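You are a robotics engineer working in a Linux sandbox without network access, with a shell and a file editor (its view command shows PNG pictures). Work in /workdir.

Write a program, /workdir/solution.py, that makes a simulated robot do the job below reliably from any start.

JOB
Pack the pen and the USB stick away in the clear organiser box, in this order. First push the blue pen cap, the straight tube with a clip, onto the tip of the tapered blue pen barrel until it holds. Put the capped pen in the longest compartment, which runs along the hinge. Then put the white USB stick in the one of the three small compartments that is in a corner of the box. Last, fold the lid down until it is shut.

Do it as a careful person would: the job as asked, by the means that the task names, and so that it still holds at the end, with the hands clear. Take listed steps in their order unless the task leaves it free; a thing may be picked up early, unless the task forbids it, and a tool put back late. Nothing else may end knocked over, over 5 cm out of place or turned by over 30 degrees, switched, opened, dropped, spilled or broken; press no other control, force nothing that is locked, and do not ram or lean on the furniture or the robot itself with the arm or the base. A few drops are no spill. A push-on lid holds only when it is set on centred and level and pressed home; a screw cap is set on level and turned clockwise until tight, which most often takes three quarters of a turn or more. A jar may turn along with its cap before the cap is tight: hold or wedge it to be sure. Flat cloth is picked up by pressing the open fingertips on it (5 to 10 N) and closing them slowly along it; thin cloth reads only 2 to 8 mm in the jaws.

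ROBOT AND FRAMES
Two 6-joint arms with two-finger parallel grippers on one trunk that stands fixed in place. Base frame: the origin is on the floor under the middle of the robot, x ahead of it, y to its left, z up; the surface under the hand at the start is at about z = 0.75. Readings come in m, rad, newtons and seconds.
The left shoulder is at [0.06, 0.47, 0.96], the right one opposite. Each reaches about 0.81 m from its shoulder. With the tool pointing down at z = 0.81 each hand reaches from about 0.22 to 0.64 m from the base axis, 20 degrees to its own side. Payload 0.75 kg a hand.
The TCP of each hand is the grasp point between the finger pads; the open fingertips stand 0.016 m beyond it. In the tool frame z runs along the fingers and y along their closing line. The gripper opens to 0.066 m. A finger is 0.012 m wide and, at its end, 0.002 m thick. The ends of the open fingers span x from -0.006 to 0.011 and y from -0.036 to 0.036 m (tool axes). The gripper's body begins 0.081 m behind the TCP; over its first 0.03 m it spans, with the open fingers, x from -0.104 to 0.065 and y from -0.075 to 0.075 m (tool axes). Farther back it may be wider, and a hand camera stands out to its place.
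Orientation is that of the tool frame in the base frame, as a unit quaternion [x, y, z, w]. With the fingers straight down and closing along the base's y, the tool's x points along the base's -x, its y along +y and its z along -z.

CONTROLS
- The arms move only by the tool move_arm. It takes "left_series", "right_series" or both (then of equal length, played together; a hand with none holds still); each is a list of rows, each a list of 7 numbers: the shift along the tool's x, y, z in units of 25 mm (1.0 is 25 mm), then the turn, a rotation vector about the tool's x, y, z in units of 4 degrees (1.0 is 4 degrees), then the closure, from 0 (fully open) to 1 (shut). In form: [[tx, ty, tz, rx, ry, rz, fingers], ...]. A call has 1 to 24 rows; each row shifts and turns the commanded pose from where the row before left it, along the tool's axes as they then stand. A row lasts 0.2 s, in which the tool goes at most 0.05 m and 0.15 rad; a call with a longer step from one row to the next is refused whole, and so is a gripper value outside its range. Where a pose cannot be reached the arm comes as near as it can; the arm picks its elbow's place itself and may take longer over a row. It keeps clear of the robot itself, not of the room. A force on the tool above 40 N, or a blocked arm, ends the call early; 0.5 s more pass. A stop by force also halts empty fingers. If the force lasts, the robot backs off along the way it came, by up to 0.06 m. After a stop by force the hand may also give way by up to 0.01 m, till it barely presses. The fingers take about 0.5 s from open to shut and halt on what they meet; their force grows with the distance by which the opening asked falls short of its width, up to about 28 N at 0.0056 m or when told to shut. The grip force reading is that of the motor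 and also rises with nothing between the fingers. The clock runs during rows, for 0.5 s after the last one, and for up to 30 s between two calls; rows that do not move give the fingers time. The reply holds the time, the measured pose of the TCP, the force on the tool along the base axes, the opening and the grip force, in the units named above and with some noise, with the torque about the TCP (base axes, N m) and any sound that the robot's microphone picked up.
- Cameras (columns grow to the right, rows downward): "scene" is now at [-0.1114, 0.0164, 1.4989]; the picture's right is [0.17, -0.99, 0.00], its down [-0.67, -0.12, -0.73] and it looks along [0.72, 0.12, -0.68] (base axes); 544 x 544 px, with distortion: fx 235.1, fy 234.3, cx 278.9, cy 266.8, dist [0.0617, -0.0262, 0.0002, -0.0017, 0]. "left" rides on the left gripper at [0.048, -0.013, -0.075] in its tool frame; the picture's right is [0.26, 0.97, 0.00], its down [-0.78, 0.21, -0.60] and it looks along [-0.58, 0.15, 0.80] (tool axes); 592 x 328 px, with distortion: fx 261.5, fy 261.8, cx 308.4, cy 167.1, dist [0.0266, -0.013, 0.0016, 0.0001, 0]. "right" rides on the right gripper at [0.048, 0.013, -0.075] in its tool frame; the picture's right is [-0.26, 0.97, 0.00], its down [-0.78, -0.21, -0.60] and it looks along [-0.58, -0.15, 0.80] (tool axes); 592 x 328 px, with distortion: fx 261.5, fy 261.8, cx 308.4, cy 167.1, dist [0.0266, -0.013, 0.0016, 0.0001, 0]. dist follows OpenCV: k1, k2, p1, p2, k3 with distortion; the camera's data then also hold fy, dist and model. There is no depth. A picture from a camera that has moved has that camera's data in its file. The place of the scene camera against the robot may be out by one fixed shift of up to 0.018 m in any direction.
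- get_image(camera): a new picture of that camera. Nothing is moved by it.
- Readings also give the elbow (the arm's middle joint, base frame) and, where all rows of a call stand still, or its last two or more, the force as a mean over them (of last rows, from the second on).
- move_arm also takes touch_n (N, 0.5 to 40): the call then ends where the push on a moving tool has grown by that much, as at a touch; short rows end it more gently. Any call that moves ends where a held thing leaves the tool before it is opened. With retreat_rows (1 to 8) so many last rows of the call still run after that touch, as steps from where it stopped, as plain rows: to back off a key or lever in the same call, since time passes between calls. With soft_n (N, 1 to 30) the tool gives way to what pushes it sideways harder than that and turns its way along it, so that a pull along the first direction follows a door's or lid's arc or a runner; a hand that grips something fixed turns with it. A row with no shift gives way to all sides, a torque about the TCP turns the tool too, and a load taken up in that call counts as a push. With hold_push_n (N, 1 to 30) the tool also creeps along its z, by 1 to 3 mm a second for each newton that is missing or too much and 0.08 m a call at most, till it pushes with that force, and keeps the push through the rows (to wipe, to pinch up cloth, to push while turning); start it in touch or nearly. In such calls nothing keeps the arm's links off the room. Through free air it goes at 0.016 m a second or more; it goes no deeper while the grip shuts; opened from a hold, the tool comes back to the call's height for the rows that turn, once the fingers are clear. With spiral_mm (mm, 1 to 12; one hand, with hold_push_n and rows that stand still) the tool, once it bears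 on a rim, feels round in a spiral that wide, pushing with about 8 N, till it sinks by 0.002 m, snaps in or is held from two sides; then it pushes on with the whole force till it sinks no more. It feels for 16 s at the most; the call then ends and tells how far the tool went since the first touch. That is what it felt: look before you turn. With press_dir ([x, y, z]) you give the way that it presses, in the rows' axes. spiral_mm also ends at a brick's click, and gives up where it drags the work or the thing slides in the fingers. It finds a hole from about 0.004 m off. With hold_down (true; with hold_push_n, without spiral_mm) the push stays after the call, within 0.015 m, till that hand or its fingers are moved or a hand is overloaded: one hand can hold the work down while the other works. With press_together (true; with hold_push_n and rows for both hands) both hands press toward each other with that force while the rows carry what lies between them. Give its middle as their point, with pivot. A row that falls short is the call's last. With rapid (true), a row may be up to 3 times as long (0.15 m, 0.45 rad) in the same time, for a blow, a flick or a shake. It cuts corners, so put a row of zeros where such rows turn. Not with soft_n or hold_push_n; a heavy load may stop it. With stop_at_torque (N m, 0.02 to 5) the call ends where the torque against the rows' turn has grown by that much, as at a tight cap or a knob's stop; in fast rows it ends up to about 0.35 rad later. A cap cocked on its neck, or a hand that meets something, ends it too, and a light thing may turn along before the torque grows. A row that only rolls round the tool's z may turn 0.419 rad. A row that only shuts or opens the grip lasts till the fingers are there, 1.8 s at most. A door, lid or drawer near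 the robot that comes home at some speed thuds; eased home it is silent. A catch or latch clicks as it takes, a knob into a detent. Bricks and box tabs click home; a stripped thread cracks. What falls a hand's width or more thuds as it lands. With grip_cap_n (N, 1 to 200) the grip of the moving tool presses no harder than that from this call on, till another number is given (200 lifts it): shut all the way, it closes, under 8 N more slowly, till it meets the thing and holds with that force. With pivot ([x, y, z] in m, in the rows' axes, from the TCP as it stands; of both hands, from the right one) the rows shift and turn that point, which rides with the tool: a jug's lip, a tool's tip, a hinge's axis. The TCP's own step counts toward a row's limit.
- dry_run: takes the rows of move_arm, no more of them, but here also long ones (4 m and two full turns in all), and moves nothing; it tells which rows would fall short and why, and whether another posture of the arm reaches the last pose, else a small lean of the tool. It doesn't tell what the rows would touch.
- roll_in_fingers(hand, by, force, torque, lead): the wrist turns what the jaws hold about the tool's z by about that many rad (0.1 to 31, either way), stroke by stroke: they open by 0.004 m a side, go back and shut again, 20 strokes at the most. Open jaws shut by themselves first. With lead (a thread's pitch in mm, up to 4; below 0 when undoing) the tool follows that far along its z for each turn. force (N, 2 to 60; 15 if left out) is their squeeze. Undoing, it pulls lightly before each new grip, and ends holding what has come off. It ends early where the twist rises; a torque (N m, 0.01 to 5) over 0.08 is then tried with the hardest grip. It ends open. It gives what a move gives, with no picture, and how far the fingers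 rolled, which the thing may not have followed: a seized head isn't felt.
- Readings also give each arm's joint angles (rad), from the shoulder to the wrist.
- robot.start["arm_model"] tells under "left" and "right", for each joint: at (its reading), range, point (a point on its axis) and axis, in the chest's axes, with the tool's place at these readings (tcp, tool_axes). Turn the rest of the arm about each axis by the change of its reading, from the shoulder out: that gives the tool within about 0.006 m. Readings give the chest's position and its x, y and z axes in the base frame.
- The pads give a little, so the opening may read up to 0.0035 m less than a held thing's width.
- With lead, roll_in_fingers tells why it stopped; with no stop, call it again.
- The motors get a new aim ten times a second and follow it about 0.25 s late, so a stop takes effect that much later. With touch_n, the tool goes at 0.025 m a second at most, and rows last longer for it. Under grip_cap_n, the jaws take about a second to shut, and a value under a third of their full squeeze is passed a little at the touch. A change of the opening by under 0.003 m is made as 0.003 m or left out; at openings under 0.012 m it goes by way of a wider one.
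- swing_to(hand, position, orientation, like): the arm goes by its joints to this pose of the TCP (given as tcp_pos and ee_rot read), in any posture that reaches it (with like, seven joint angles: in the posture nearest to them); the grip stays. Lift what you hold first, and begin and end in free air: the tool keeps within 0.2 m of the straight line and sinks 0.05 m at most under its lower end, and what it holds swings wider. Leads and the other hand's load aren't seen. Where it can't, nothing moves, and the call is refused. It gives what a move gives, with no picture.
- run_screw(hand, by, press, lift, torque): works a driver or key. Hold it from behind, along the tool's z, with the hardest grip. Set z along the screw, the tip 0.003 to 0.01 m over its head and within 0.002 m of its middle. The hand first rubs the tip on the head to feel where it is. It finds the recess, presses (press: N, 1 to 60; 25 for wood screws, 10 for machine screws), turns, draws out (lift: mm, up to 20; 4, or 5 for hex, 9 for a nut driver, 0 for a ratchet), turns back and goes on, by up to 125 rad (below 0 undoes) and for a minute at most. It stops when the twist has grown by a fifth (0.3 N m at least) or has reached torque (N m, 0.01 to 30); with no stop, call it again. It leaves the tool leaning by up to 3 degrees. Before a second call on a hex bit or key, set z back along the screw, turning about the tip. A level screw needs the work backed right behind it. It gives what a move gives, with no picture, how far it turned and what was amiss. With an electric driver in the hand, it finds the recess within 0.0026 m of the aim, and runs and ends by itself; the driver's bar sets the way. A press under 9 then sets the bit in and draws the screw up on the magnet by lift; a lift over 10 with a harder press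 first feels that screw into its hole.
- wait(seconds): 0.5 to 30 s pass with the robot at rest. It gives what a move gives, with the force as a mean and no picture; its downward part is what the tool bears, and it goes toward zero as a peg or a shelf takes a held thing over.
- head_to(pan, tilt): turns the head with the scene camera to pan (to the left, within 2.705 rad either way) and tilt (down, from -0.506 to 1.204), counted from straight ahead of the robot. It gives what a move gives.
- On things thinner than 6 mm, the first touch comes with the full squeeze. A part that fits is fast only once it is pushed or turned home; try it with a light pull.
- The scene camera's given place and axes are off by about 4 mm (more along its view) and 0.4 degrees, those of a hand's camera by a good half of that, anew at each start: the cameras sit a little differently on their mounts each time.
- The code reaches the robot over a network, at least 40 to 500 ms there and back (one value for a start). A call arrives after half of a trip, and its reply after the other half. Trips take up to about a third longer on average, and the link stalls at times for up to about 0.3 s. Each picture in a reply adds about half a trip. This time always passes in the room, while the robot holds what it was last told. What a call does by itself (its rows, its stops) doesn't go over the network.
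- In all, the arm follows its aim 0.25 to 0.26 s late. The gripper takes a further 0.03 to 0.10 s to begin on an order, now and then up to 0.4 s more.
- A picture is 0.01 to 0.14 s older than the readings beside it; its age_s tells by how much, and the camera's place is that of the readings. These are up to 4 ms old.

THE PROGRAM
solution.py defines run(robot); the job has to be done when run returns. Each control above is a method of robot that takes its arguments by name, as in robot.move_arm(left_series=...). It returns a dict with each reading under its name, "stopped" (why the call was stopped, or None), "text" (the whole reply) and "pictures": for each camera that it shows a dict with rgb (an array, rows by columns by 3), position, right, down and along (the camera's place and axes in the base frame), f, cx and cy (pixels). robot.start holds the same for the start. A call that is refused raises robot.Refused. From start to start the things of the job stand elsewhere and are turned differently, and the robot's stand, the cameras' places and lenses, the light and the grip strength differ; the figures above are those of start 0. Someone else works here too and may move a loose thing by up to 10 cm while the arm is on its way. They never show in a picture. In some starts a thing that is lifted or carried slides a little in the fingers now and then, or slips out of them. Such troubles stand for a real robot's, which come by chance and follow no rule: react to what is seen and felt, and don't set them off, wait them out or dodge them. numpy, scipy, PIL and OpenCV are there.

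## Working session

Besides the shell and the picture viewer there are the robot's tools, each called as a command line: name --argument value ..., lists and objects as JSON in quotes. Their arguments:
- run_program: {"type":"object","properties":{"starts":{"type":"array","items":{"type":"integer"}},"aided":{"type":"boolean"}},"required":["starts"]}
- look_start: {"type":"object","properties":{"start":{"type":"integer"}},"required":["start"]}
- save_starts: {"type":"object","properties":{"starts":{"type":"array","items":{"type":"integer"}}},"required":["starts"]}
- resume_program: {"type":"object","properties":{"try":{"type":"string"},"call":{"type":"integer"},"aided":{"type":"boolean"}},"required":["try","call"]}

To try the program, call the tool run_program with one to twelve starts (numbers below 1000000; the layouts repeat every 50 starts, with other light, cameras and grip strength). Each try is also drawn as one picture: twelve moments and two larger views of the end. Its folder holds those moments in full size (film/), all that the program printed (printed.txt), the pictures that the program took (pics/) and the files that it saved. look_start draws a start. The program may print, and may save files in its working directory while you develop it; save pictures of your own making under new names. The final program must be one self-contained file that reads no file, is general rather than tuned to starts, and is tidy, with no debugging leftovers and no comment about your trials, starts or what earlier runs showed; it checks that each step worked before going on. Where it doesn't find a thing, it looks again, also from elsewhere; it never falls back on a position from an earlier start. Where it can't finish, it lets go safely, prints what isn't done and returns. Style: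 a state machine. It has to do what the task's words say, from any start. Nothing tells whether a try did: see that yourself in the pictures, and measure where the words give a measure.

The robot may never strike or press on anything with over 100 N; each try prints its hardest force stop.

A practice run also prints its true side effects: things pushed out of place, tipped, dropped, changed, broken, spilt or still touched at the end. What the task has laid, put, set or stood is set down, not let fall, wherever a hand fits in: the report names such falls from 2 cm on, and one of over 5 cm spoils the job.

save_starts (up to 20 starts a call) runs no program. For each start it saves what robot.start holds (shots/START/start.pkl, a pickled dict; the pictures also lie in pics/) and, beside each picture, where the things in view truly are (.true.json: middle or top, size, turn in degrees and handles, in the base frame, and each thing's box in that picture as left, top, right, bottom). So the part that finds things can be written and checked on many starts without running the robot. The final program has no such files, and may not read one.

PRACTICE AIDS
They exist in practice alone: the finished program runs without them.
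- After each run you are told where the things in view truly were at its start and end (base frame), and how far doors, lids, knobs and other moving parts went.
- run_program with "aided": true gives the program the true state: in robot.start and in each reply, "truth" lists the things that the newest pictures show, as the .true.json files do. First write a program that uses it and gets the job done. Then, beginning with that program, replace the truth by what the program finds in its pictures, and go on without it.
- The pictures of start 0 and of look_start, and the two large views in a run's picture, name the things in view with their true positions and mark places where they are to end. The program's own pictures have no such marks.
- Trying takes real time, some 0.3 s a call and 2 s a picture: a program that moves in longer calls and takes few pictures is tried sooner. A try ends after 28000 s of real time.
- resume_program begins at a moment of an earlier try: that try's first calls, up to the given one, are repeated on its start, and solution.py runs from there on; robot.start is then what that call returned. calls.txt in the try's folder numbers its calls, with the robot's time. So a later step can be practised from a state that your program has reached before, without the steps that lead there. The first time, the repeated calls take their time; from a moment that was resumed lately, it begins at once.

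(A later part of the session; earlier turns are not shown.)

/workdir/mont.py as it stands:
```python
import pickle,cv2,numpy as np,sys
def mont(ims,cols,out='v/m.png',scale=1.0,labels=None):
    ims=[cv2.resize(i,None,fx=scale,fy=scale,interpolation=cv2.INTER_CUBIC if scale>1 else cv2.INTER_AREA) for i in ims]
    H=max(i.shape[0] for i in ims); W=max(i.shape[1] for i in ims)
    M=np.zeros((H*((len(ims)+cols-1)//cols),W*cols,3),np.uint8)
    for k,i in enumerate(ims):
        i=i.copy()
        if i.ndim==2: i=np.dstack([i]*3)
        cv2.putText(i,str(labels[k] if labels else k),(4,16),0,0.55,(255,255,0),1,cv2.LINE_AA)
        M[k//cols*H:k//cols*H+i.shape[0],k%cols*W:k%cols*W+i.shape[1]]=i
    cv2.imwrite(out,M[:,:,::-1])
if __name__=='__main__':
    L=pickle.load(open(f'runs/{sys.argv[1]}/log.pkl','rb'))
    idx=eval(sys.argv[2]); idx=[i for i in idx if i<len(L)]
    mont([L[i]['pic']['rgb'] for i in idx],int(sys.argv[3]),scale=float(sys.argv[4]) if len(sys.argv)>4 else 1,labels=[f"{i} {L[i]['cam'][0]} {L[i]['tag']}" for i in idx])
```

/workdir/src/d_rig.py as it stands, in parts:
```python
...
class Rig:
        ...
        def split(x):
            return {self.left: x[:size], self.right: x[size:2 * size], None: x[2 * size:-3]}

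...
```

View /workdir/v/m2.png

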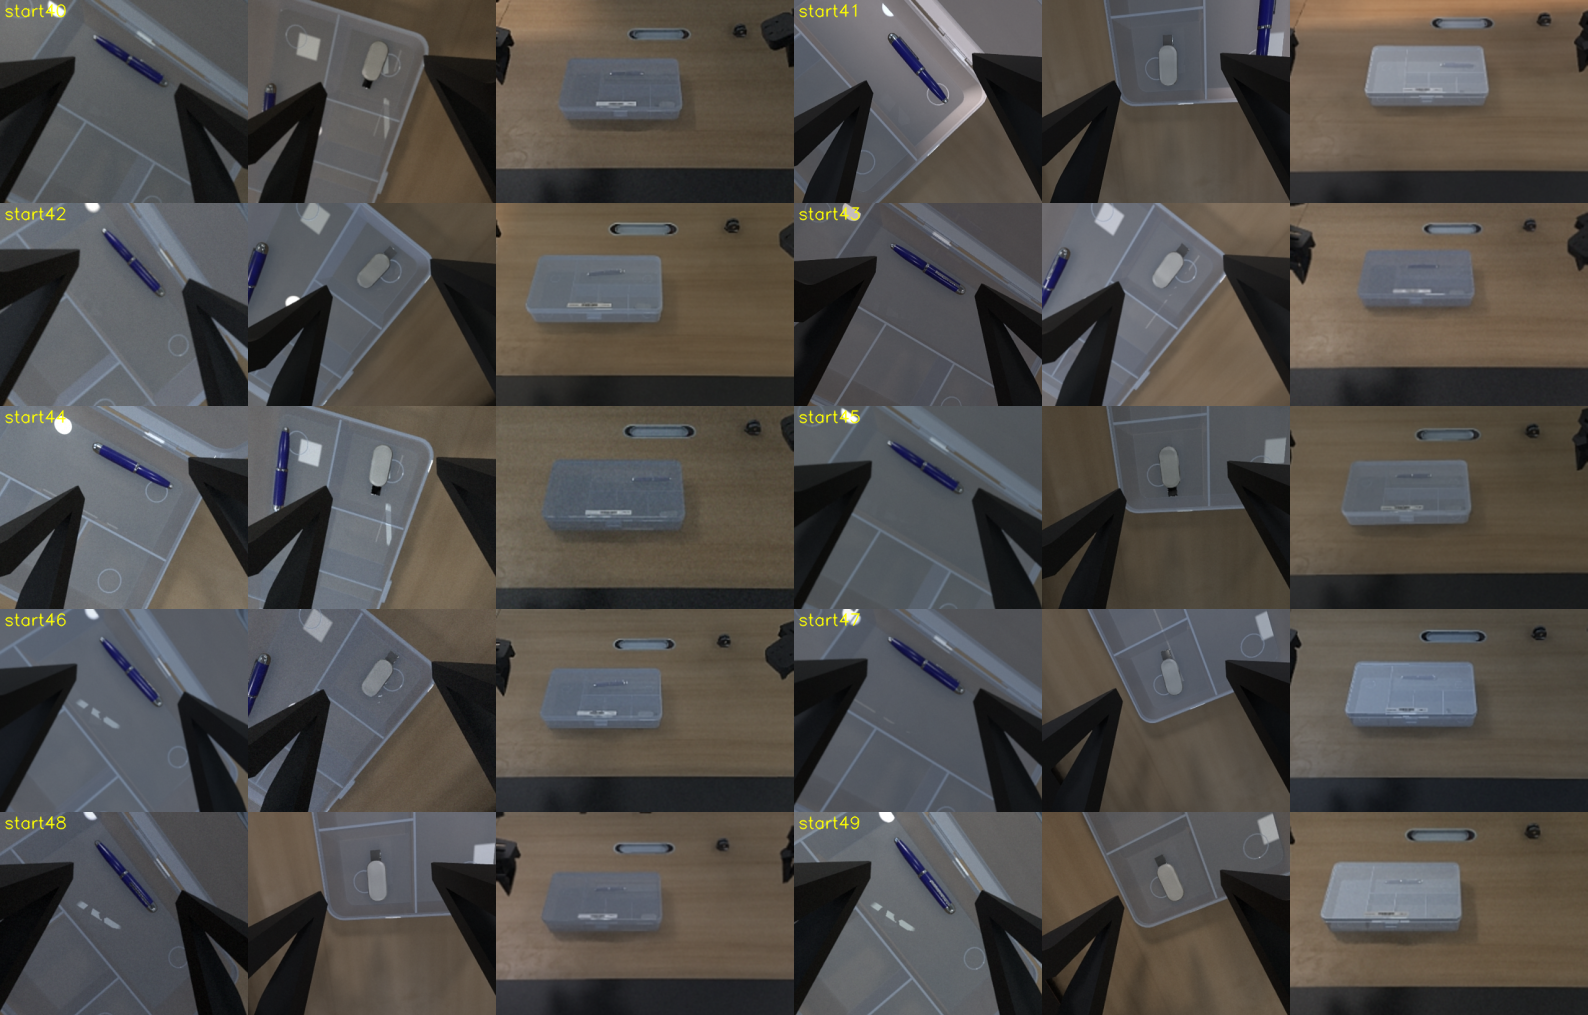

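View /workdir/v/m.png

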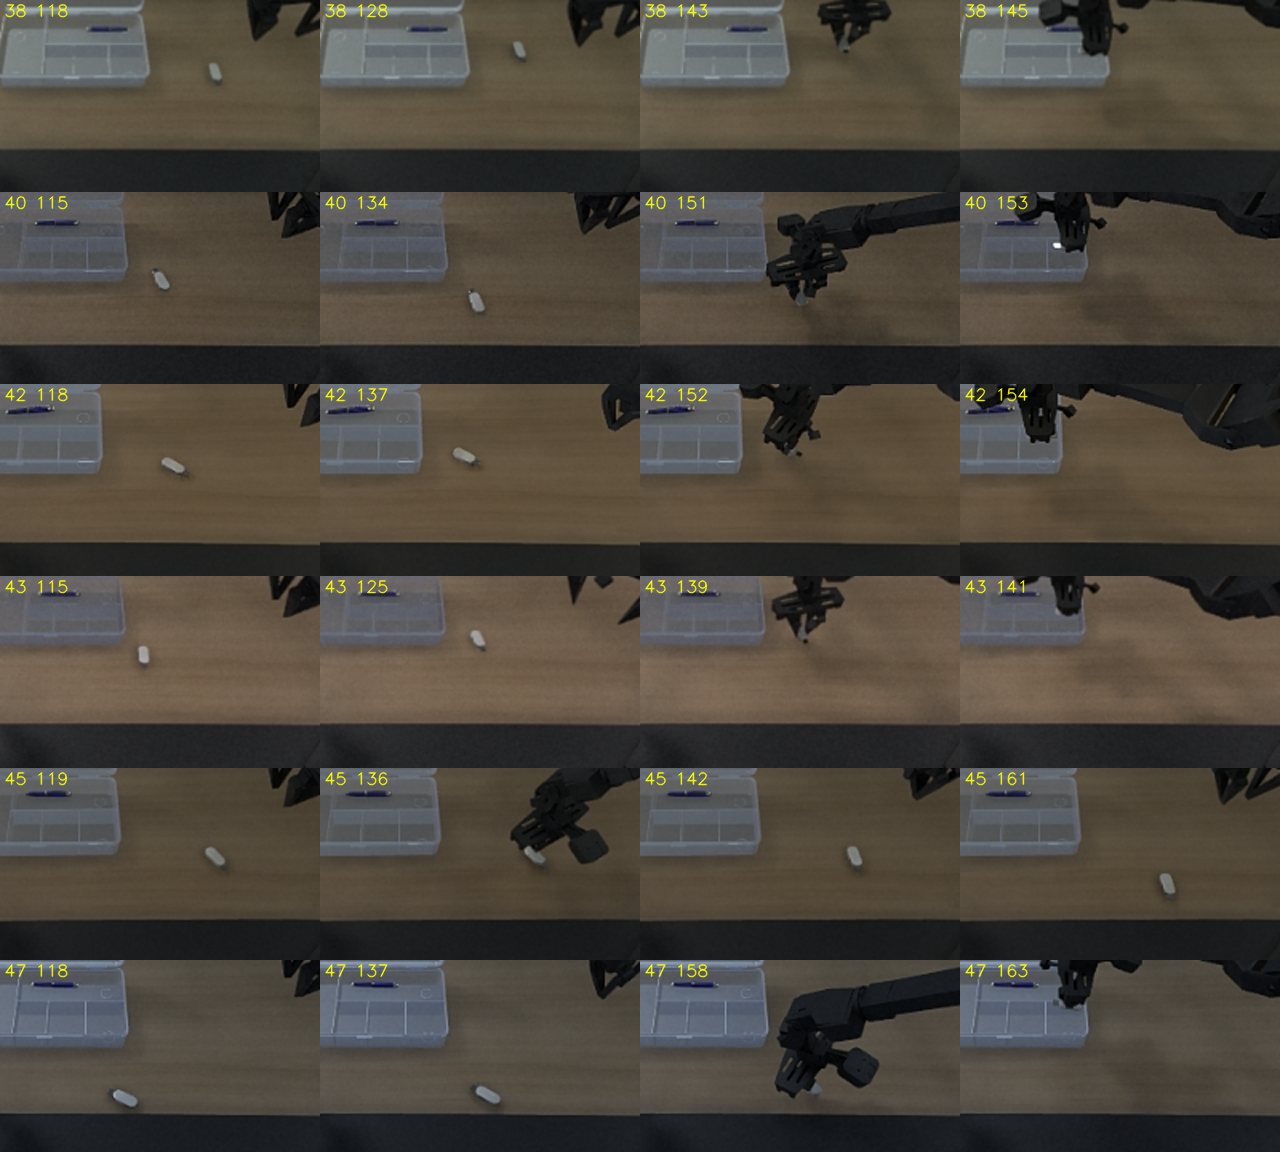

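run_program --starts '[731904,48213,905536,120549,664418,377025,581260,29947,813339,456772,240014,998835]'

```text
start 731904: the program ran to its end; ended at 251 s after 139 calls; force stops 0; side effects: none; picture: runs/032_start731904/film.png
truly, at the start (base frame, m): pen barrel middle [0.29, 0.05, 0.756], turned -90.0 degrees; organiser's long back compartment top [0.504, 0.068, 0.752], turned -90.0 degrees; wide USB stick middle [0.395, -0.116, 0.755], turned 64.0 degrees; organiser's right small compartment top [0.411, -0.006, 0.752], turned -90.0 degrees; organiser lid middle [0.564, 0.12, 0.904], turned to 86.0 degrees (shut 0.0, open 191.0); organiser latch middle [0.543, 0.12, 1.01], turned to 26.0 degrees (shut 0.0, open 80.0); pen cap middle [0.259, 0.2, 0.758], turned -90.0 degrees; organiser box middle [0.457, 0.12, 0.777], turned -90.0 degrees
truly, at the end (base frame, m): pen barrel middle [0.544, 0.126, 0.759], turned 179.0 degrees; organiser's long back compartment top [0.506, 0.067, 0.752], turned -90.0 degrees; wide USB stick middle [0.414, -0.012, 0.757], turned 92.0 degrees; organiser's right small compartment top [0.412, -0.008, 0.752], turned -90.0 degrees; organiser lid middle [0.461, 0.118, 0.813], turned to -0.0 degrees (shut 0.0, open 191.0); organiser box middle [0.459, 0.118, 0.777], turned -90.0 degrees
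truly, parts that move: organiser lid turns from 0 (shut) to 191 (open) degrees: 86 at the start, -0 to 86 on the way, -0 at the end; organiser latch turns from 0 (shut) to 80 (open) degrees: 26 at the start, 26 to 26 on the way, 26 at the end
Next: measure the box.
Next: pick up the cap.
Next: pick up the barrel.
Next: push the cap onto the barrel.
Next: put the pen in the long compartment.
Next: pick up the USB stick.
Next: put the USB stick in the corner compartment.
Next: fold the lid down.
Next: make sure that the lid is shut.
Done: the capped pen and the USB stick are in their compartments and the lid is shut.

start 48213: the program ran to its end; ended at 693 s after 359 calls; force stops 0; side effects: none; picture: runs/032_start48213/film.png
truly, at the start (base frame, m): pen barrel middle [0.29, -0.05, 0.756], turned -90.0 degrees; organiser's long back compartment top [0.504, -0.032, 0.752], turned -90.0 degrees; wide USB stick middle [0.355, -0.309, 0.755], turned -40.0 degrees; organiser's right small compartment top [0.411, -0.106, 0.752], turned -90.0 degrees; organiser lid middle [0.564, 0.02, 0.904], turned to 86.0 degrees (shut 0.0, open 191.0); organiser latch middle [0.543, 0.02, 1.01], turned to 26.0 degrees (shut 0.0, open 80.0); pen cap middle [0.259, 0.1, 0.758], turned -90.0 degrees; organiser box middle [0.457, 0.02, 0.777], turned -90.0 degrees
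truly, at the end (base frame, m): pen barrel middle [0.523, -0.102, 0.759], turned -178.0 degrees; organiser's long back compartment top [0.501, -0.046, 0.752], turned -91.0 degrees; wide USB stick middle [0.409, -0.121, 0.757], turned -100.0 degrees; organiser's right small compartment top [0.407, -0.12, 0.752], turned -91.0 degrees; organiser lid middle [0.457, 0.006, 0.813], turned to -0.0 degrees (shut 0.0, open 191.0); organiser latch middle [0.35, 0.007, 0.8], turned to 26.3 degrees (shut 0.0, open 80.0); organiser box middle [0.455, 0.006, 0.777], turned -91.0 degrees
truly, parts that move: organiser lid turns from 0 (shut) to 191 (open) degrees: 86 at the start, -0 to 191.9 on the way, -0 at the end; organiser latch turns from 0 (shut) to 80 (open) degrees: 26 at the start, 26 to 26.4 on the way, 26.3 at the end
Next: measure the box.
Next: pick up the cap.
Next: pick up the barrel.
Next: push the cap onto the barrel.
Next: put the pen in the long compartment.
Next: pick up the USB stick.
Setback: the fingers missed the USB stick.
Next: pick up the USB stick.
Next: put the USB stick in the corner compartment.
Setback: the USB stick is not to be found.
Next: pick up the USB stick.
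Setback: the USB stick is not to be found.
Next: pick up the USB stick.
Setback: the USB stick is not to be found.
Next: pick up the USB stick.
Setback: the USB stick is not to be found.
Next: pick up the USB stick.
Setback: the USB stick is not to be found.
Next: pick up the USB stick.
Next: fold the lid down.
Setback: the lid has fallen back.
Next: raise the lid, which has fallen back.
Next: fold the lid down.
Next: make sure that the lid is shut.
Done: the capped pen and the USB stick are in their compartments and the lid is shut.

start 905536: the program ran to its end; ended at 258 s after 142 calls; force stops 0; side effects: none; picture: runs/032_start905536/film.png
truly, at the start (base frame, m): pen barrel middle [0.29, 0.05, 0.756], turned -90.0 degrees; organiser's long back compartment top [0.504, 0.068, 0.752], turned -90.0 degrees; wide USB stick middle [0.468, -0.114, 0.755], turned 124.0 degrees; organiser's right small compartment top [0.411, -0.006, 0.752], turned -90.0 degrees; organiser lid middle [0.564, 0.12, 0.904], turned to 86.0 degrees (shut 0.0, open 191.0); organiser latch middle [0.543, 0.12, 1.01], turned to 26.0 degrees (shut 0.0, open 80.0); pen cap middle [0.259, 0.2, 0.758], turned -90.0 degrees; organiser box middle [0.457, 0.12, 0.777], turned -90.0 degrees
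truly, at the end (base frame, m): pen barrel middle [0.543, 0.123, 0.759], turned 177.0 degrees; organiser's long back compartment top [0.505, 0.067, 0.752], turned -90.0 degrees; wide USB stick middle [0.415, -0.013, 0.757], turned 93.0 degrees; organiser's right small compartment top [0.411, -0.007, 0.752], turned -90.0 degrees; organiser lid middle [0.46, 0.119, 0.813], turned to -0.0 degrees (shut 0.0, open 191.0); organiser box middle [0.458, 0.119, 0.777], turned -90.0 degrees
truly, parts that move: organiser lid turns from 0 (shut) to 191 (open) degrees: 86 at the start, -0 to 86 on the way, -0 at the end; organiser latch turns from 0 (shut) to 80 (open) degrees: 26 at the start, 26 to 26 on the way, 26 at the end
Next: measure the box.
Next: pick up the cap.
Next: pick up the barrel.
Next: push the cap onto the barrel.
Next: put the pen in the long compartment.
Next: pick up the USB stick.
Next: put the USB stick in the corner compartment.
Next: fold the lid down.
Next: make sure that the lid is shut.
Done: the capped pen and the USB stick are in their compartments and the lid is shut.

start 120549: the program ran to its end; ended at 231 s after 143 calls; force stops 0; side effects: none; picture: runs/032_start120549/film.png
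truly, at the start (base frame, m): pen barrel middle [0.29, 0.05, 0.756], turned -90.0 degrees; organiser's long back compartment top [0.504, 0.068, 0.752], turned -90.0 degrees; wide USB stick middle [0.392, -0.135, 0.755], turned 106.0 degrees; organiser's right small compartment top [0.411, -0.006, 0.752], turned -90.0 degrees; organiser lid middle [0.564, 0.12, 0.904], turned to 86.0 degrees (shut 0.0, open 191.0); organiser latch middle [0.543, 0.12, 1.01], turned to 26.0 degrees (shut 0.0, open 80.0); pen cap middle [0.259, 0.2, 0.758], turned -90.0 degrees; organiser box middle [0.457, 0.12, 0.777], turned -90.0 degrees
truly, at the end (base frame, m): pen barrel middle [0.53, 0.126, 0.759], turned 6.0 degrees; organiser's long back compartment top [0.506, 0.067, 0.752], turned -90.0 degrees; wide USB stick middle [0.416, -0.007, 0.757], turned 91.0 degrees; organiser's right small compartment top [0.412, -0.008, 0.752], turned -90.0 degrees; organiser lid middle [0.461, 0.118, 0.813], turned to -0.0 degrees (shut 0.0, open 191.0); organiser latch middle [0.354, 0.119, 0.8], turned to 26.0 degrees (shut 0.0, open 80.0); organiser box middle [0.459, 0.118, 0.777], turned -90.0 degrees
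truly, parts that move: organiser lid turns from 0 (shut) to 191 (open) degrees: 86 at the start, -0 to 86 on the way, -0 at the end; organiser latch turns from 0 (shut) to 80 (open) degrees: 26 at the start, 26 to 26 on the way, 26 at the end
Next: measure the box.
Next: pick up the cap.
Next: pick up the barrel.
Next: push the cap onto the barrel.
Next: put the pen in the long compartment.
Next: pick up the USB stick.
Next: put the USB stick in the corner compartment.
Next: fold the lid down.
Next: make sure that the lid is shut.
Done: the capped pen and the USB stick are in their compartments and the lid is shut.

start 664418: the program ran to its end; ended at 238 s after 143 calls; force stops 0; side effects: none; picture: runs/032_start664418/film.png
truly, at the start (base frame, m): pen barrel middle [0.29, 0.05, 0.756], turned -90.0 degrees; organiser's long back compartment top [0.504, 0.068, 0.752], turned -90.0 degrees; wide USB stick middle [0.477, -0.156, 0.755], turned -177.0 degrees; organiser's right small compartment top [0.411, -0.006, 0.752], turned -90.0 degrees; organiser lid middle [0.564, 0.12, 0.904], turned to 86.0 degrees (shut 0.0, open 191.0); organiser latch middle [0.543, 0.12, 1.01], turned to 26.0 degrees (shut 0.0, open 80.0); pen cap middle [0.259, 0.2, 0.758], turned -90.0 degrees; organiser box middle [0.457, 0.12, 0.777], turned -90.0 degrees
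truly, at the end (base frame, m): pen barrel middle [0.537, 0.123, 0.759], turned -175.0 degrees; organiser's long back compartment top [0.506, 0.067, 0.752], turned -90.0 degrees; wide USB stick middle [0.418, -0.012, 0.757], turned 96.0 degrees; organiser's right small compartment top [0.412, -0.008, 0.752], turned -90.0 degrees; organiser lid middle [0.461, 0.118, 0.813], turned to -0.0 degrees (shut 0.0, open 191.0); organiser box middle [0.459, 0.118, 0.777], turned -90.0 degrees
truly, parts that move: organiser lid turns from 0 (shut) to 191 (open) degrees: 86 at the start, -0 to 86 on the way, -0 at the end; organiser latch turns from 0 (shut) to 80 (open) degrees: 26 at the start, 26 to 26 on the way, 26 at the end
Next: measure the box.
Next: pick up the cap.
Next: pick up the barrel.
Next: push the cap onto the barrel.
Next: put the pen in the long compartment.
Next: pick up the USB stick.
Next: put the USB stick in the corner compartment.
Next: fold the lid down.
Next: make sure that the lid is shut.
Done: the capped pen and the USB stick are in their compartments and the lid is shut.

start 377025: the program ran to its end; ended at 240 s after 142 calls; force stops 0; side effects: none; picture: runs/032_start377025/film.png
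truly, at the start (base frame, m): pen barrel middle [0.29, 0.0, 0.756], turned -90.0 degrees; organiser's long back compartment top [0.504, 0.018, 0.752], turned -90.0 degrees; wide USB stick middle [0.461, -0.176, 0.755], turned 117.0 degrees; organiser's right small compartment top [0.411, -0.056, 0.752], turned -90.0 degrees; organiser lid middle [0.564, 0.07, 0.904], turned to 86.0 degrees (shut 0.0, open 191.0); organiser latch middle [0.543, 0.07, 1.01], turned to 26.0 degrees (shut 0.0, open 80.0); pen cap middle [0.259, 0.15, 0.758], turned -90.0 degrees; organiser box middle [0.457, 0.07, 0.777], turned -90.0 degrees
truly, at the end (base frame, m): pen barrel middle [0.539, -0.042, 0.759], turned -178.0 degrees; organiser's long back compartment top [0.506, 0.017, 0.752], turned -90.0 degrees; wide USB stick middle [0.418, -0.063, 0.757], turned 89.0 degrees; organiser lid middle [0.461, 0.068, 0.813], turned to -0.0 degrees (shut 0.0, open 191.0); organiser box middle [0.458, 0.068, 0.777], turned -90.0 degrees
truly, parts that move: organiser lid turns from 0 (shut) to 191 (open) degrees: 86 at the start, -0 to 86 on the way, -0 at the end; organiser latch turns from 0 (shut) to 80 (open) degrees: 26 at the start, 26 to 26 on the way, 26 at the end
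Next: measure the box.
Next: pick up the cap.
Next: pick up the barrel.
Next: push the cap onto the barrel.
Next: put the pen in the long compartment.
Next: pick up the USB stick.
Next: put the USB stick in the corner compartment.
Next: fold the lid down.
Next: make sure that the lid is shut.
Done: the capped pen and the USB stick are in their compartments and the lid is shut.

start 581260: the program ran to its end; ended at 220 s after 137 calls; force stops 0; side effects: none; picture: runs/032_start581260/film.png
truly, at the start (base frame, m): pen barrel middle [0.29, 0.05, 0.756], turned -90.0 degrees; organiser's long back compartment top [0.504, 0.068, 0.752], turned -90.0 degrees; wide USB stick middle [0.396, -0.145, 0.755], turned -52.0 degrees; organiser's right small compartment top [0.411, -0.006, 0.752], turned -90.0 degrees; organiser lid middle [0.564, 0.12, 0.904], turned to 86.0 degrees (shut 0.0, open 191.0); organiser latch middle [0.543, 0.12, 1.01], turned to 26.0 degrees (shut 0.0, open 80.0); pen cap middle [0.259, 0.2, 0.758], turned -90.0 degrees; organiser box middle [0.457, 0.12, 0.777], turned -90.0 degrees
truly, at the end (base frame, m): pen barrel middle [0.542, 0.124, 0.759], turned -178.0 degrees; organiser's long back compartment top [0.507, 0.066, 0.752], turned -90.0 degrees; wide USB stick middle [0.418, -0.014, 0.757], turned -89.0 degrees; organiser's right small compartment top [0.413, -0.009, 0.752], turned -90.0 degrees; organiser lid middle [0.462, 0.118, 0.813], turned to -0.0 degrees (shut 0.0, open 191.0); organiser latch middle [0.355, 0.118, 0.8], turned to 26.0 degrees (shut 0.0, open 80.0); organiser box middle [0.459, 0.118, 0.777], turned -90.0 degrees
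truly, parts that move: organiser lid turns from 0 (shut) to 191 (open) degrees: 86 at the start, -0 to 86 on the way, -0 at the end; organiser latch turns from 0 (shut) to 80 (open) degrees: 26 at the start, 26 to 26 on the way, 26 at the end
Next: measure the box.
Next: pick up the cap.
Next: pick up the barrel.
Next: push the cap onto the barrel.
Next: put the pen in the long compartment.
Next: pick up the USB stick.
Next: put the USB stick in the corner compartment.
Next: fold the lid down.
Next: make sure that the lid is shut.
Done: the capped pen and the USB stick are in their compartments and the lid is shut.

start 29947: the program ran to its end; ended at 234 s after 139 calls; force stops 0; side effects: none; picture: runs/032_start29947/film.png
truly, at the start (base frame, m): pen barrel middle [0.29, 0.0, 0.756], turned -90.0 degrees; organiser's long back compartment top [0.504, 0.018, 0.752], turned -90.0 degrees; wide USB stick middle [0.248, -0.085, 0.755], turned 61.0 degrees; organiser's right small compartment top [0.411, -0.056, 0.752], turned -90.0 degrees; organiser lid middle [0.564, 0.07, 0.904], turned to 86.0 degrees (shut 0.0, open 191.0); organiser latch middle [0.543, 0.07, 1.01], turned to 26.0 degrees (shut 0.0, open 80.0); pen cap middle [0.259, 0.15, 0.758], turned -90.0 degrees; organiser box middle [0.457, 0.07, 0.777], turned -90.0 degrees
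truly, at the end (base frame, m): pen barrel middle [0.535, 0.076, 0.759], turned -175.0 degrees; organiser's long back compartment top [0.504, 0.017, 0.752], turned -90.0 degrees; wide USB stick middle [0.415, -0.062, 0.757], turned 90.0 degrees; organiser's right small compartment top [0.411, -0.058, 0.752], turned -90.0 degrees; organiser lid middle [0.46, 0.069, 0.813], turned to -0.0 degrees (shut 0.0, open 191.0); organiser latch middle [0.353, 0.069, 0.8], turned to 26.0 degrees (shut 0.0, open 80.0); organiser box middle [0.457, 0.069, 0.777], turned -90.0 degrees
truly, parts that move: organiser lid turns from 0 (shut) to 191 (open) degrees: 86 at the start, -0 to 86.4 on the way, -0 at the end; organiser latch turns from 0 (shut) to 80 (open) degrees: 26 at the start, 26 to 26 on the way, 26 at the end
Next: measure the box.
Next: pick up the cap.
Next: pick up the barrel.
Next: push the cap onto the barrel.
Next: put the pen in the long compartment.
Next: pick up the USB stick.
Next: put the USB stick in the corner compartment.
Next: fold the lid down.
Next: make sure that the lid is shut.
Done: the capped pen and the USB stick are in their compartments and the lid is shut.

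start 813339: the program ran to its end; ended at 574 s after 275 calls; force stops 0; side effects: none; picture: runs/032_start813339/film.png
truly, at the start (base frame, m): pen barrel middle [0.34, 0.05, 0.756], turned -90.0 degrees; organiser's long back compartment top [0.554, 0.068, 0.752], turned -90.0 degrees; wide USB stick middle [0.514, -0.117, 0.755], turned -168.0 degrees; organiser's right small compartment top [0.461, -0.006, 0.752], turned -90.0 degrees; organiser lid middle [0.614, 0.12, 0.904], turned to 86.0 degrees (shut 0.0, open 191.0); organiser latch middle [0.593, 0.12, 1.01], turned to 26.0 degrees (shut 0.0, open 80.0); pen cap middle [0.309, 0.2, 0.758], turned -90.0 degrees; organiser box middle [0.507, 0.12, 0.777], turned -90.0 degrees
truly, at the end (base frame, m): pen barrel middle [0.594, 0.12, 0.759], turned 176.0 degrees; organiser's long back compartment top [0.555, 0.061, 0.752], turned -90.0 degrees; wide USB stick middle [0.462, -0.02, 0.757], turned 93.0 degrees; organiser's right small compartment top [0.462, -0.015, 0.752], turned -90.0 degrees; organiser lid middle [0.51, 0.112, 0.813], turned to -0.0 degrees (shut 0.0, open 191.0); organiser latch middle [0.403, 0.111, 0.8], turned to 26.1 degrees (shut 0.0, open 80.0); organiser box middle [0.508, 0.112, 0.777], turned -90.0 degrees
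truly, parts that move: organiser lid turns from 0 (shut) to 191 (open) degrees: 86 at the start, -0 to 191.9 on the way, -0 at the end; organiser latch turns from 0 (shut) to 80 (open) degrees: 26 at the start, 26 to 26.1 on the way, 26.1 at the end
Next: measure the box.
Next: pick up the cap.
Next: pick up the barrel.
Next: push the cap onto the barrel.
Next: put the pen in the long compartment.
Next: pick up the USB stick.
Setback: the USB stick is no longer where it was.
Next: pick up the USB stick.
Next: put the USB stick in the corner compartment.
Setback: something is in the way of the USB stick.
Next: put the USB stick in the corner compartment.
Setback: something is in the way of the USB stick.
Next: put the USB stick in the corner compartment.
Setback: the USB stick was laid down to be taken anew.
Next: pick up the USB stick.
Next: put the USB stick in the corner compartment.
Next: fold the lid down.
Setback: the lid has fallen back.
Next: raise the lid, which has fallen back.
Next: fold the lid down.
Next: make sure that the lid is shut.
Done: the capped pen and the USB stick are in their compartments and the lid is shut.

start 456772: the program ran to its end; ended at 229 s after 142 calls; force stops 0; side effects: none; picture: runs/032_start456772/film.png
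truly, at the start (base frame, m): pen barrel middle [0.29, 0.0, 0.756], turned -90.0 degrees; organiser's long back compartment top [0.504, 0.018, 0.752], turned -90.0 degrees; wide USB stick middle [0.481, -0.213, 0.755], turned 51.0 degrees; organiser's right small compartment top [0.411, -0.056, 0.752], turned -90.0 degrees; organiser lid middle [0.564, 0.07, 0.904], turned to 86.0 degrees (shut 0.0, open 191.0); organiser latch middle [0.543, 0.07, 1.01], turned to 26.0 degrees (shut 0.0, open 80.0); pen cap middle [0.259, 0.15, 0.758], turned -90.0 degrees; organiser box middle [0.457, 0.07, 0.777], turned -90.0 degrees
truly, at the end (base frame, m): pen barrel middle [0.54, 0.075, 0.759], turned -179.0 degrees; organiser's long back compartment top [0.506, 0.016, 0.752], turned -90.0 degrees; wide USB stick middle [0.417, -0.062, 0.757], turned 90.0 degrees; organiser's right small compartment top [0.412, -0.058, 0.752], turned -90.0 degrees; organiser lid middle [0.461, 0.068, 0.813], turned to -0.0 degrees (shut 0.0, open 191.0); organiser box middle [0.459, 0.068, 0.777], turned -90.0 degrees
truly, parts that move: organiser lid turns from 0 (shut) to 191 (open) degrees: 86 at the start, -0 to 86 on the way, -0 at the end; organiser latch turns from 0 (shut) to 80 (open) degrees: 26 at the start, 26 to 26 on the way, 26 at the end
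Next: measure the box.
Next: pick up the cap.
Next: pick up the barrel.
Next: push the cap onto the barrel.
Next: put the pen in the long compartment.
Next: pick up the USB stick.
Next: put the USB stick in the corner compartment.
Next: fold the lid down.
Next: make sure that the lid is shut.
Done: the capped pen and the USB stick are in their compartments and the lid is shut.

start 240014: the program ran to its end; ended at 231 s after 140 calls; force stops 0; side effects: none; picture: runs/032_start240014/film.png
truly, at the start (base frame, m): pen barrel middle [0.29, -0.05, 0.756], turned -90.0 degrees; organiser's long back compartment top [0.504, -0.032, 0.752], turned -90.0 degrees; wide USB stick middle [0.314, -0.094, 0.755], turned 174.0 degrees; organiser's right small compartment top [0.411, -0.106, 0.752], turned -90.0 degrees; organiser lid middle [0.564, 0.02, 0.904], turned to 86.0 degrees (shut 0.0, open 191.0); organiser latch middle [0.543, 0.02, 1.01], turned to 26.0 degrees (shut 0.0, open 80.0); pen cap middle [0.259, 0.1, 0.758], turned -90.0 degrees; organiser box middle [0.457, 0.02, 0.777], turned -90.0 degrees
truly, at the end (base frame, m): pen barrel middle [0.534, -0.092, 0.759], turned 178.0 degrees; organiser's long back compartment top [0.504, -0.032, 0.752], turned -90.0 degrees; wide USB stick middle [0.415, -0.11, 0.757], turned 86.0 degrees; organiser's right small compartment top [0.411, -0.107, 0.752], turned -90.0 degrees; organiser lid middle [0.459, 0.02, 0.813], turned to -0.0 degrees (shut 0.0, open 191.0); organiser latch middle [0.353, 0.02, 0.8], turned to 26.0 degrees (shut 0.0, open 80.0); organiser box middle [0.457, 0.02, 0.777], turned -90.0 degrees
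truly, parts that move: organiser lid turns from 0 (shut) to 191 (open) degrees: 86 at the start, -0 to 86 on the way, -0 at the end; organiser latch turns from 0 (shut) to 80 (open) degrees: 26 at the start, 26 to 26 on the way, 26 at the end; power key slides from 0 (shut) to 1 (open) mm: -0 at the start, -0 to -0 on the way, -0 at the end
Next: measure the box.
Next: pick up the cap.
Next: pick up the barrel.
Next: push the cap onto the barrel.
Next: put the pen in the long compartment.
Next: pick up the USB stick.
Next: put the USB stick in the corner compartment.
Next: fold the lid down.
Next: make sure that the lid is shut.
Done: the capped pen and the USB stick are in their compartments and the lid is shut.

start 998835: the program ran to its end; ended at 223 s after 138 calls; force stops 0; side effects: none; picture: runs/032_start998835/film.png
truly, at the start (base frame, m): pen barrel middle [0.29, 0.0, 0.756], turned -90.0 degrees; organiser's long back compartment top [0.504, 0.018, 0.752], turned -90.0 degrees; wide USB stick middle [0.373, -0.141, 0.755], turned -31.0 degrees; organiser's right small compartment top [0.411, -0.056, 0.752], turned -90.0 degrees; organiser lid middle [0.564, 0.07, 0.904], turned to 86.0 degrees (shut 0.0, open 191.0); organiser latch middle [0.543, 0.07, 1.01], turned to 26.0 degrees (shut 0.0, open 80.0); pen cap middle [0.259, 0.15, 0.758], turned -90.0 degrees; organiser box middle [0.457, 0.07, 0.777], turned -90.0 degrees
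truly, at the end (base frame, m): pen barrel middle [0.536, 0.075, 0.759], turned -180.0 degrees; organiser's long back compartment top [0.505, 0.017, 0.752], turned -90.0 degrees; wide USB stick middle [0.412, -0.061, 0.757], turned -91.0 degrees; organiser's right small compartment top [0.411, -0.058, 0.752], turned -90.0 degrees; organiser lid middle [0.46, 0.069, 0.813], turned to -0.0 degrees (shut 0.0, open 191.0); organiser latch middle [0.353, 0.069, 0.8], turned to 26.0 degrees (shut 0.0, open 80.0); organiser box middle [0.458, 0.069, 0.777], turned -90.0 degrees
truly, parts that move: organiser lid turns from 0 (shut) to 191 (open) degrees: 86 at the start, -0 to 86 on the way, -0 at the end; organiser latch turns from 0 (shut) to 80 (open) degrees: 26 at the start, 26 to 26 on the way, 26 at the end
Next: measure the box.
Next: pick up the cap.
Next: pick up the barrel.
Next: push the cap onto the barrel.
Next: put the pen in the long compartment.
Next: pick up the USB stick.
Next: put the USB stick in the corner compartment.
Next: fold the lid down.
Next: make sure that the lid is shut.
Done: the capped pen and the USB stick are in their compartments and the lid is shut.
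```

```bash
cd /workdir; for s in 48213 813339; do ls runs/032_start$s/pics | grep png | sed 's/.png//;s/_scene/s/;s/_right/r/;s/_left/l/' | tail -n +27 | tr '\n' ' '; echo; done; cat > pm.py <<'E'
import sys,glob,cv2
from mont import mont
P=sorted(glob.glob(f'runs/{sys.argv[1]}/pics/*.png')); a,b=int(sys.argv[2]),int(sys.argv[3])
ims=[];lab=[]
for p in P:
    n=int(p.split('/')[-1].split('_')[0])
    if a<=n<=b:
        im=cv2.imread(p)[:,:,::-1]
        if 'scene' in p: im=cv2.resize(im[180:344,140:436],None,fx=2,fy=2,interpolation=cv2.INTER_CUBIC)
        ims.append(im); lab.append(p.split('/')[-1][:-4])
mont(ims,int(sys.argv[4]),scale=float(sys.argv[5]),labels=lab)
E
python3 pm.py 032_start48213 130 200 3 0.8
```

```text
115r 118s 120r 124r 138s 141r 143r 154s 156s 166r 168r 170r 172r 174r 176r 179r 181r 183r 185r 187r 190r 192r 194r 198s 201l 203l 207r 209r 212l 216r 219l 221l 226s 228l 230l 233r 236r 239l 242r 246l 249r 251r 255l 258r 262s 264l 266l 269r 271r 275l 278r 281l 286s 288l 290l 293r 295r 299l 302r 305l 308l 312r 314r 316r 320s 322l 324l 327r 329r 332l 336r 339l 341l 344l 348r 350r 352s 354s 358s 367s 370l 372l 374l 376l 378l 380s 381s 384s 394s 
108s 118l 121s 124r 127r 131s 133r 137r 147s 150s 156s 158s 166s 169l 171l 174l 176l 178l 180s 181s 195s 198r 202r 214s 216s 229r 231r 233r 235r 237r 239r 244r 246r 248r 253l 259r 263r 265s 267s 270s 280s 283l 285l 287l 289l 291l 293s 294s 297s 304s 
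```

View /workdir/v/m.png

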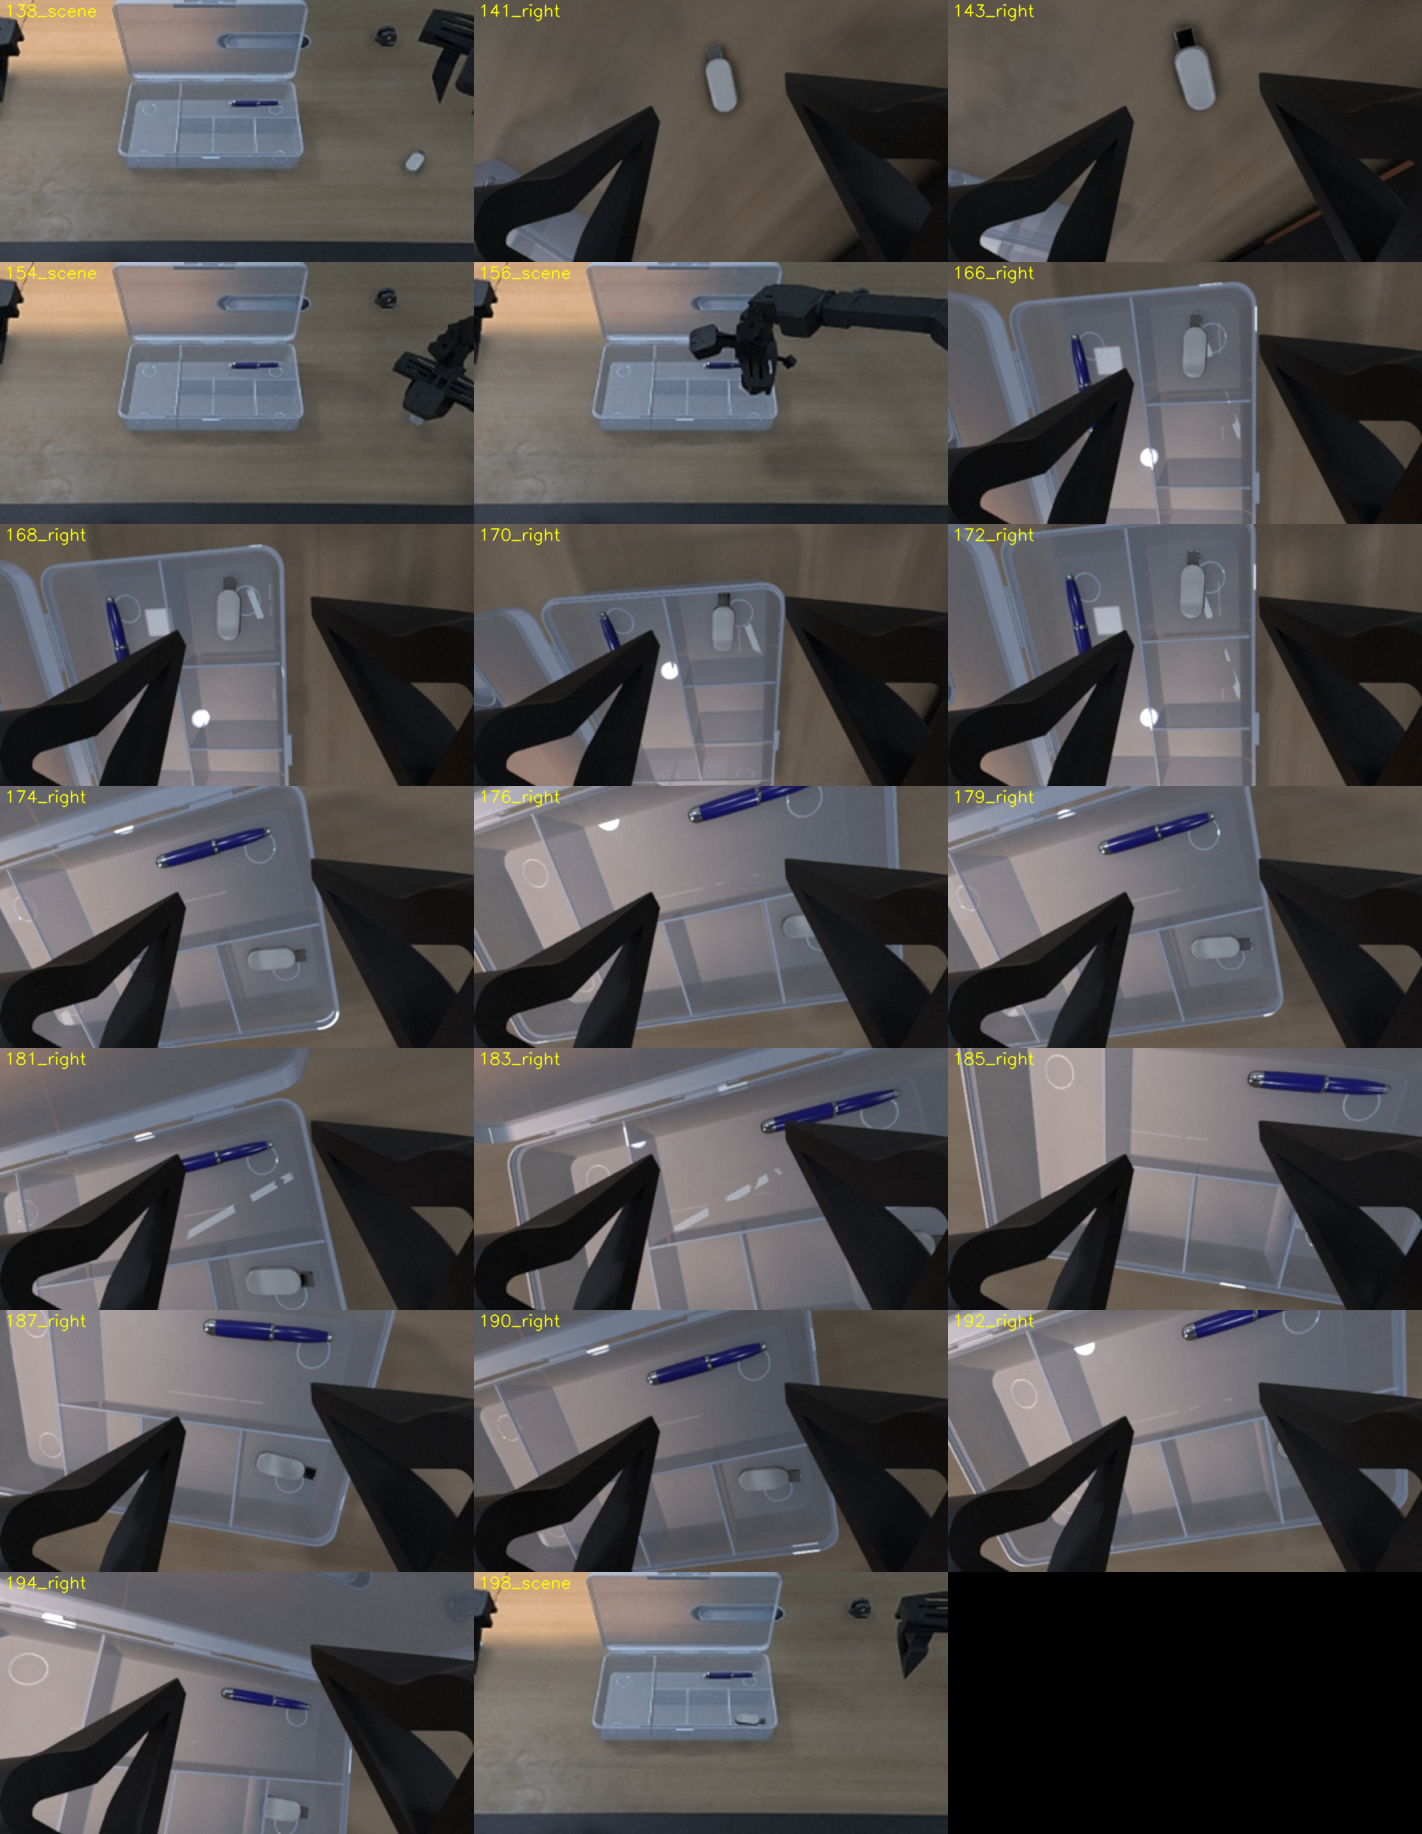

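```bash
cd /workdir; python3 - <<'E'
import glob,cv2
from mont import mont
ims=[];lab=[]
for n in (131,133,137,147,150,156,166,180,195,202,216,229):
    p=glob.glob(f'runs/032_start813339/pics/{n}_*.png')[0]; im=cv2.imread(p)[:,:,::-1]
    if 'scene' in p: im=cv2.resize(im[190:313,170:392],None,fx=2.667,fy=2.667,interpolation=cv2.INTER_CUBIC)
    ims.append(im); lab.append(p.split('/')[-1][:-4])
mont(ims,3,scale=.85,labels=lab)
E
cat runs/032_start813339/pics/137_right.json | tr -d ' \n' | cut -c1-600
```

```text
{"position":[0.4804,-0.1583,0.8917],"right":[-0.0563,0.9981,0.0255],"down":[0.6864,0.0201,0.727],"along":[0.725,0.0584,-0.6862],"f":261.5,"cx":308.4,"cy":167.1,"fy":261.8,"dist":[0.0266,-0.013,0.0016,0.0001,0],"model":"radial","age_s":0.036}
```

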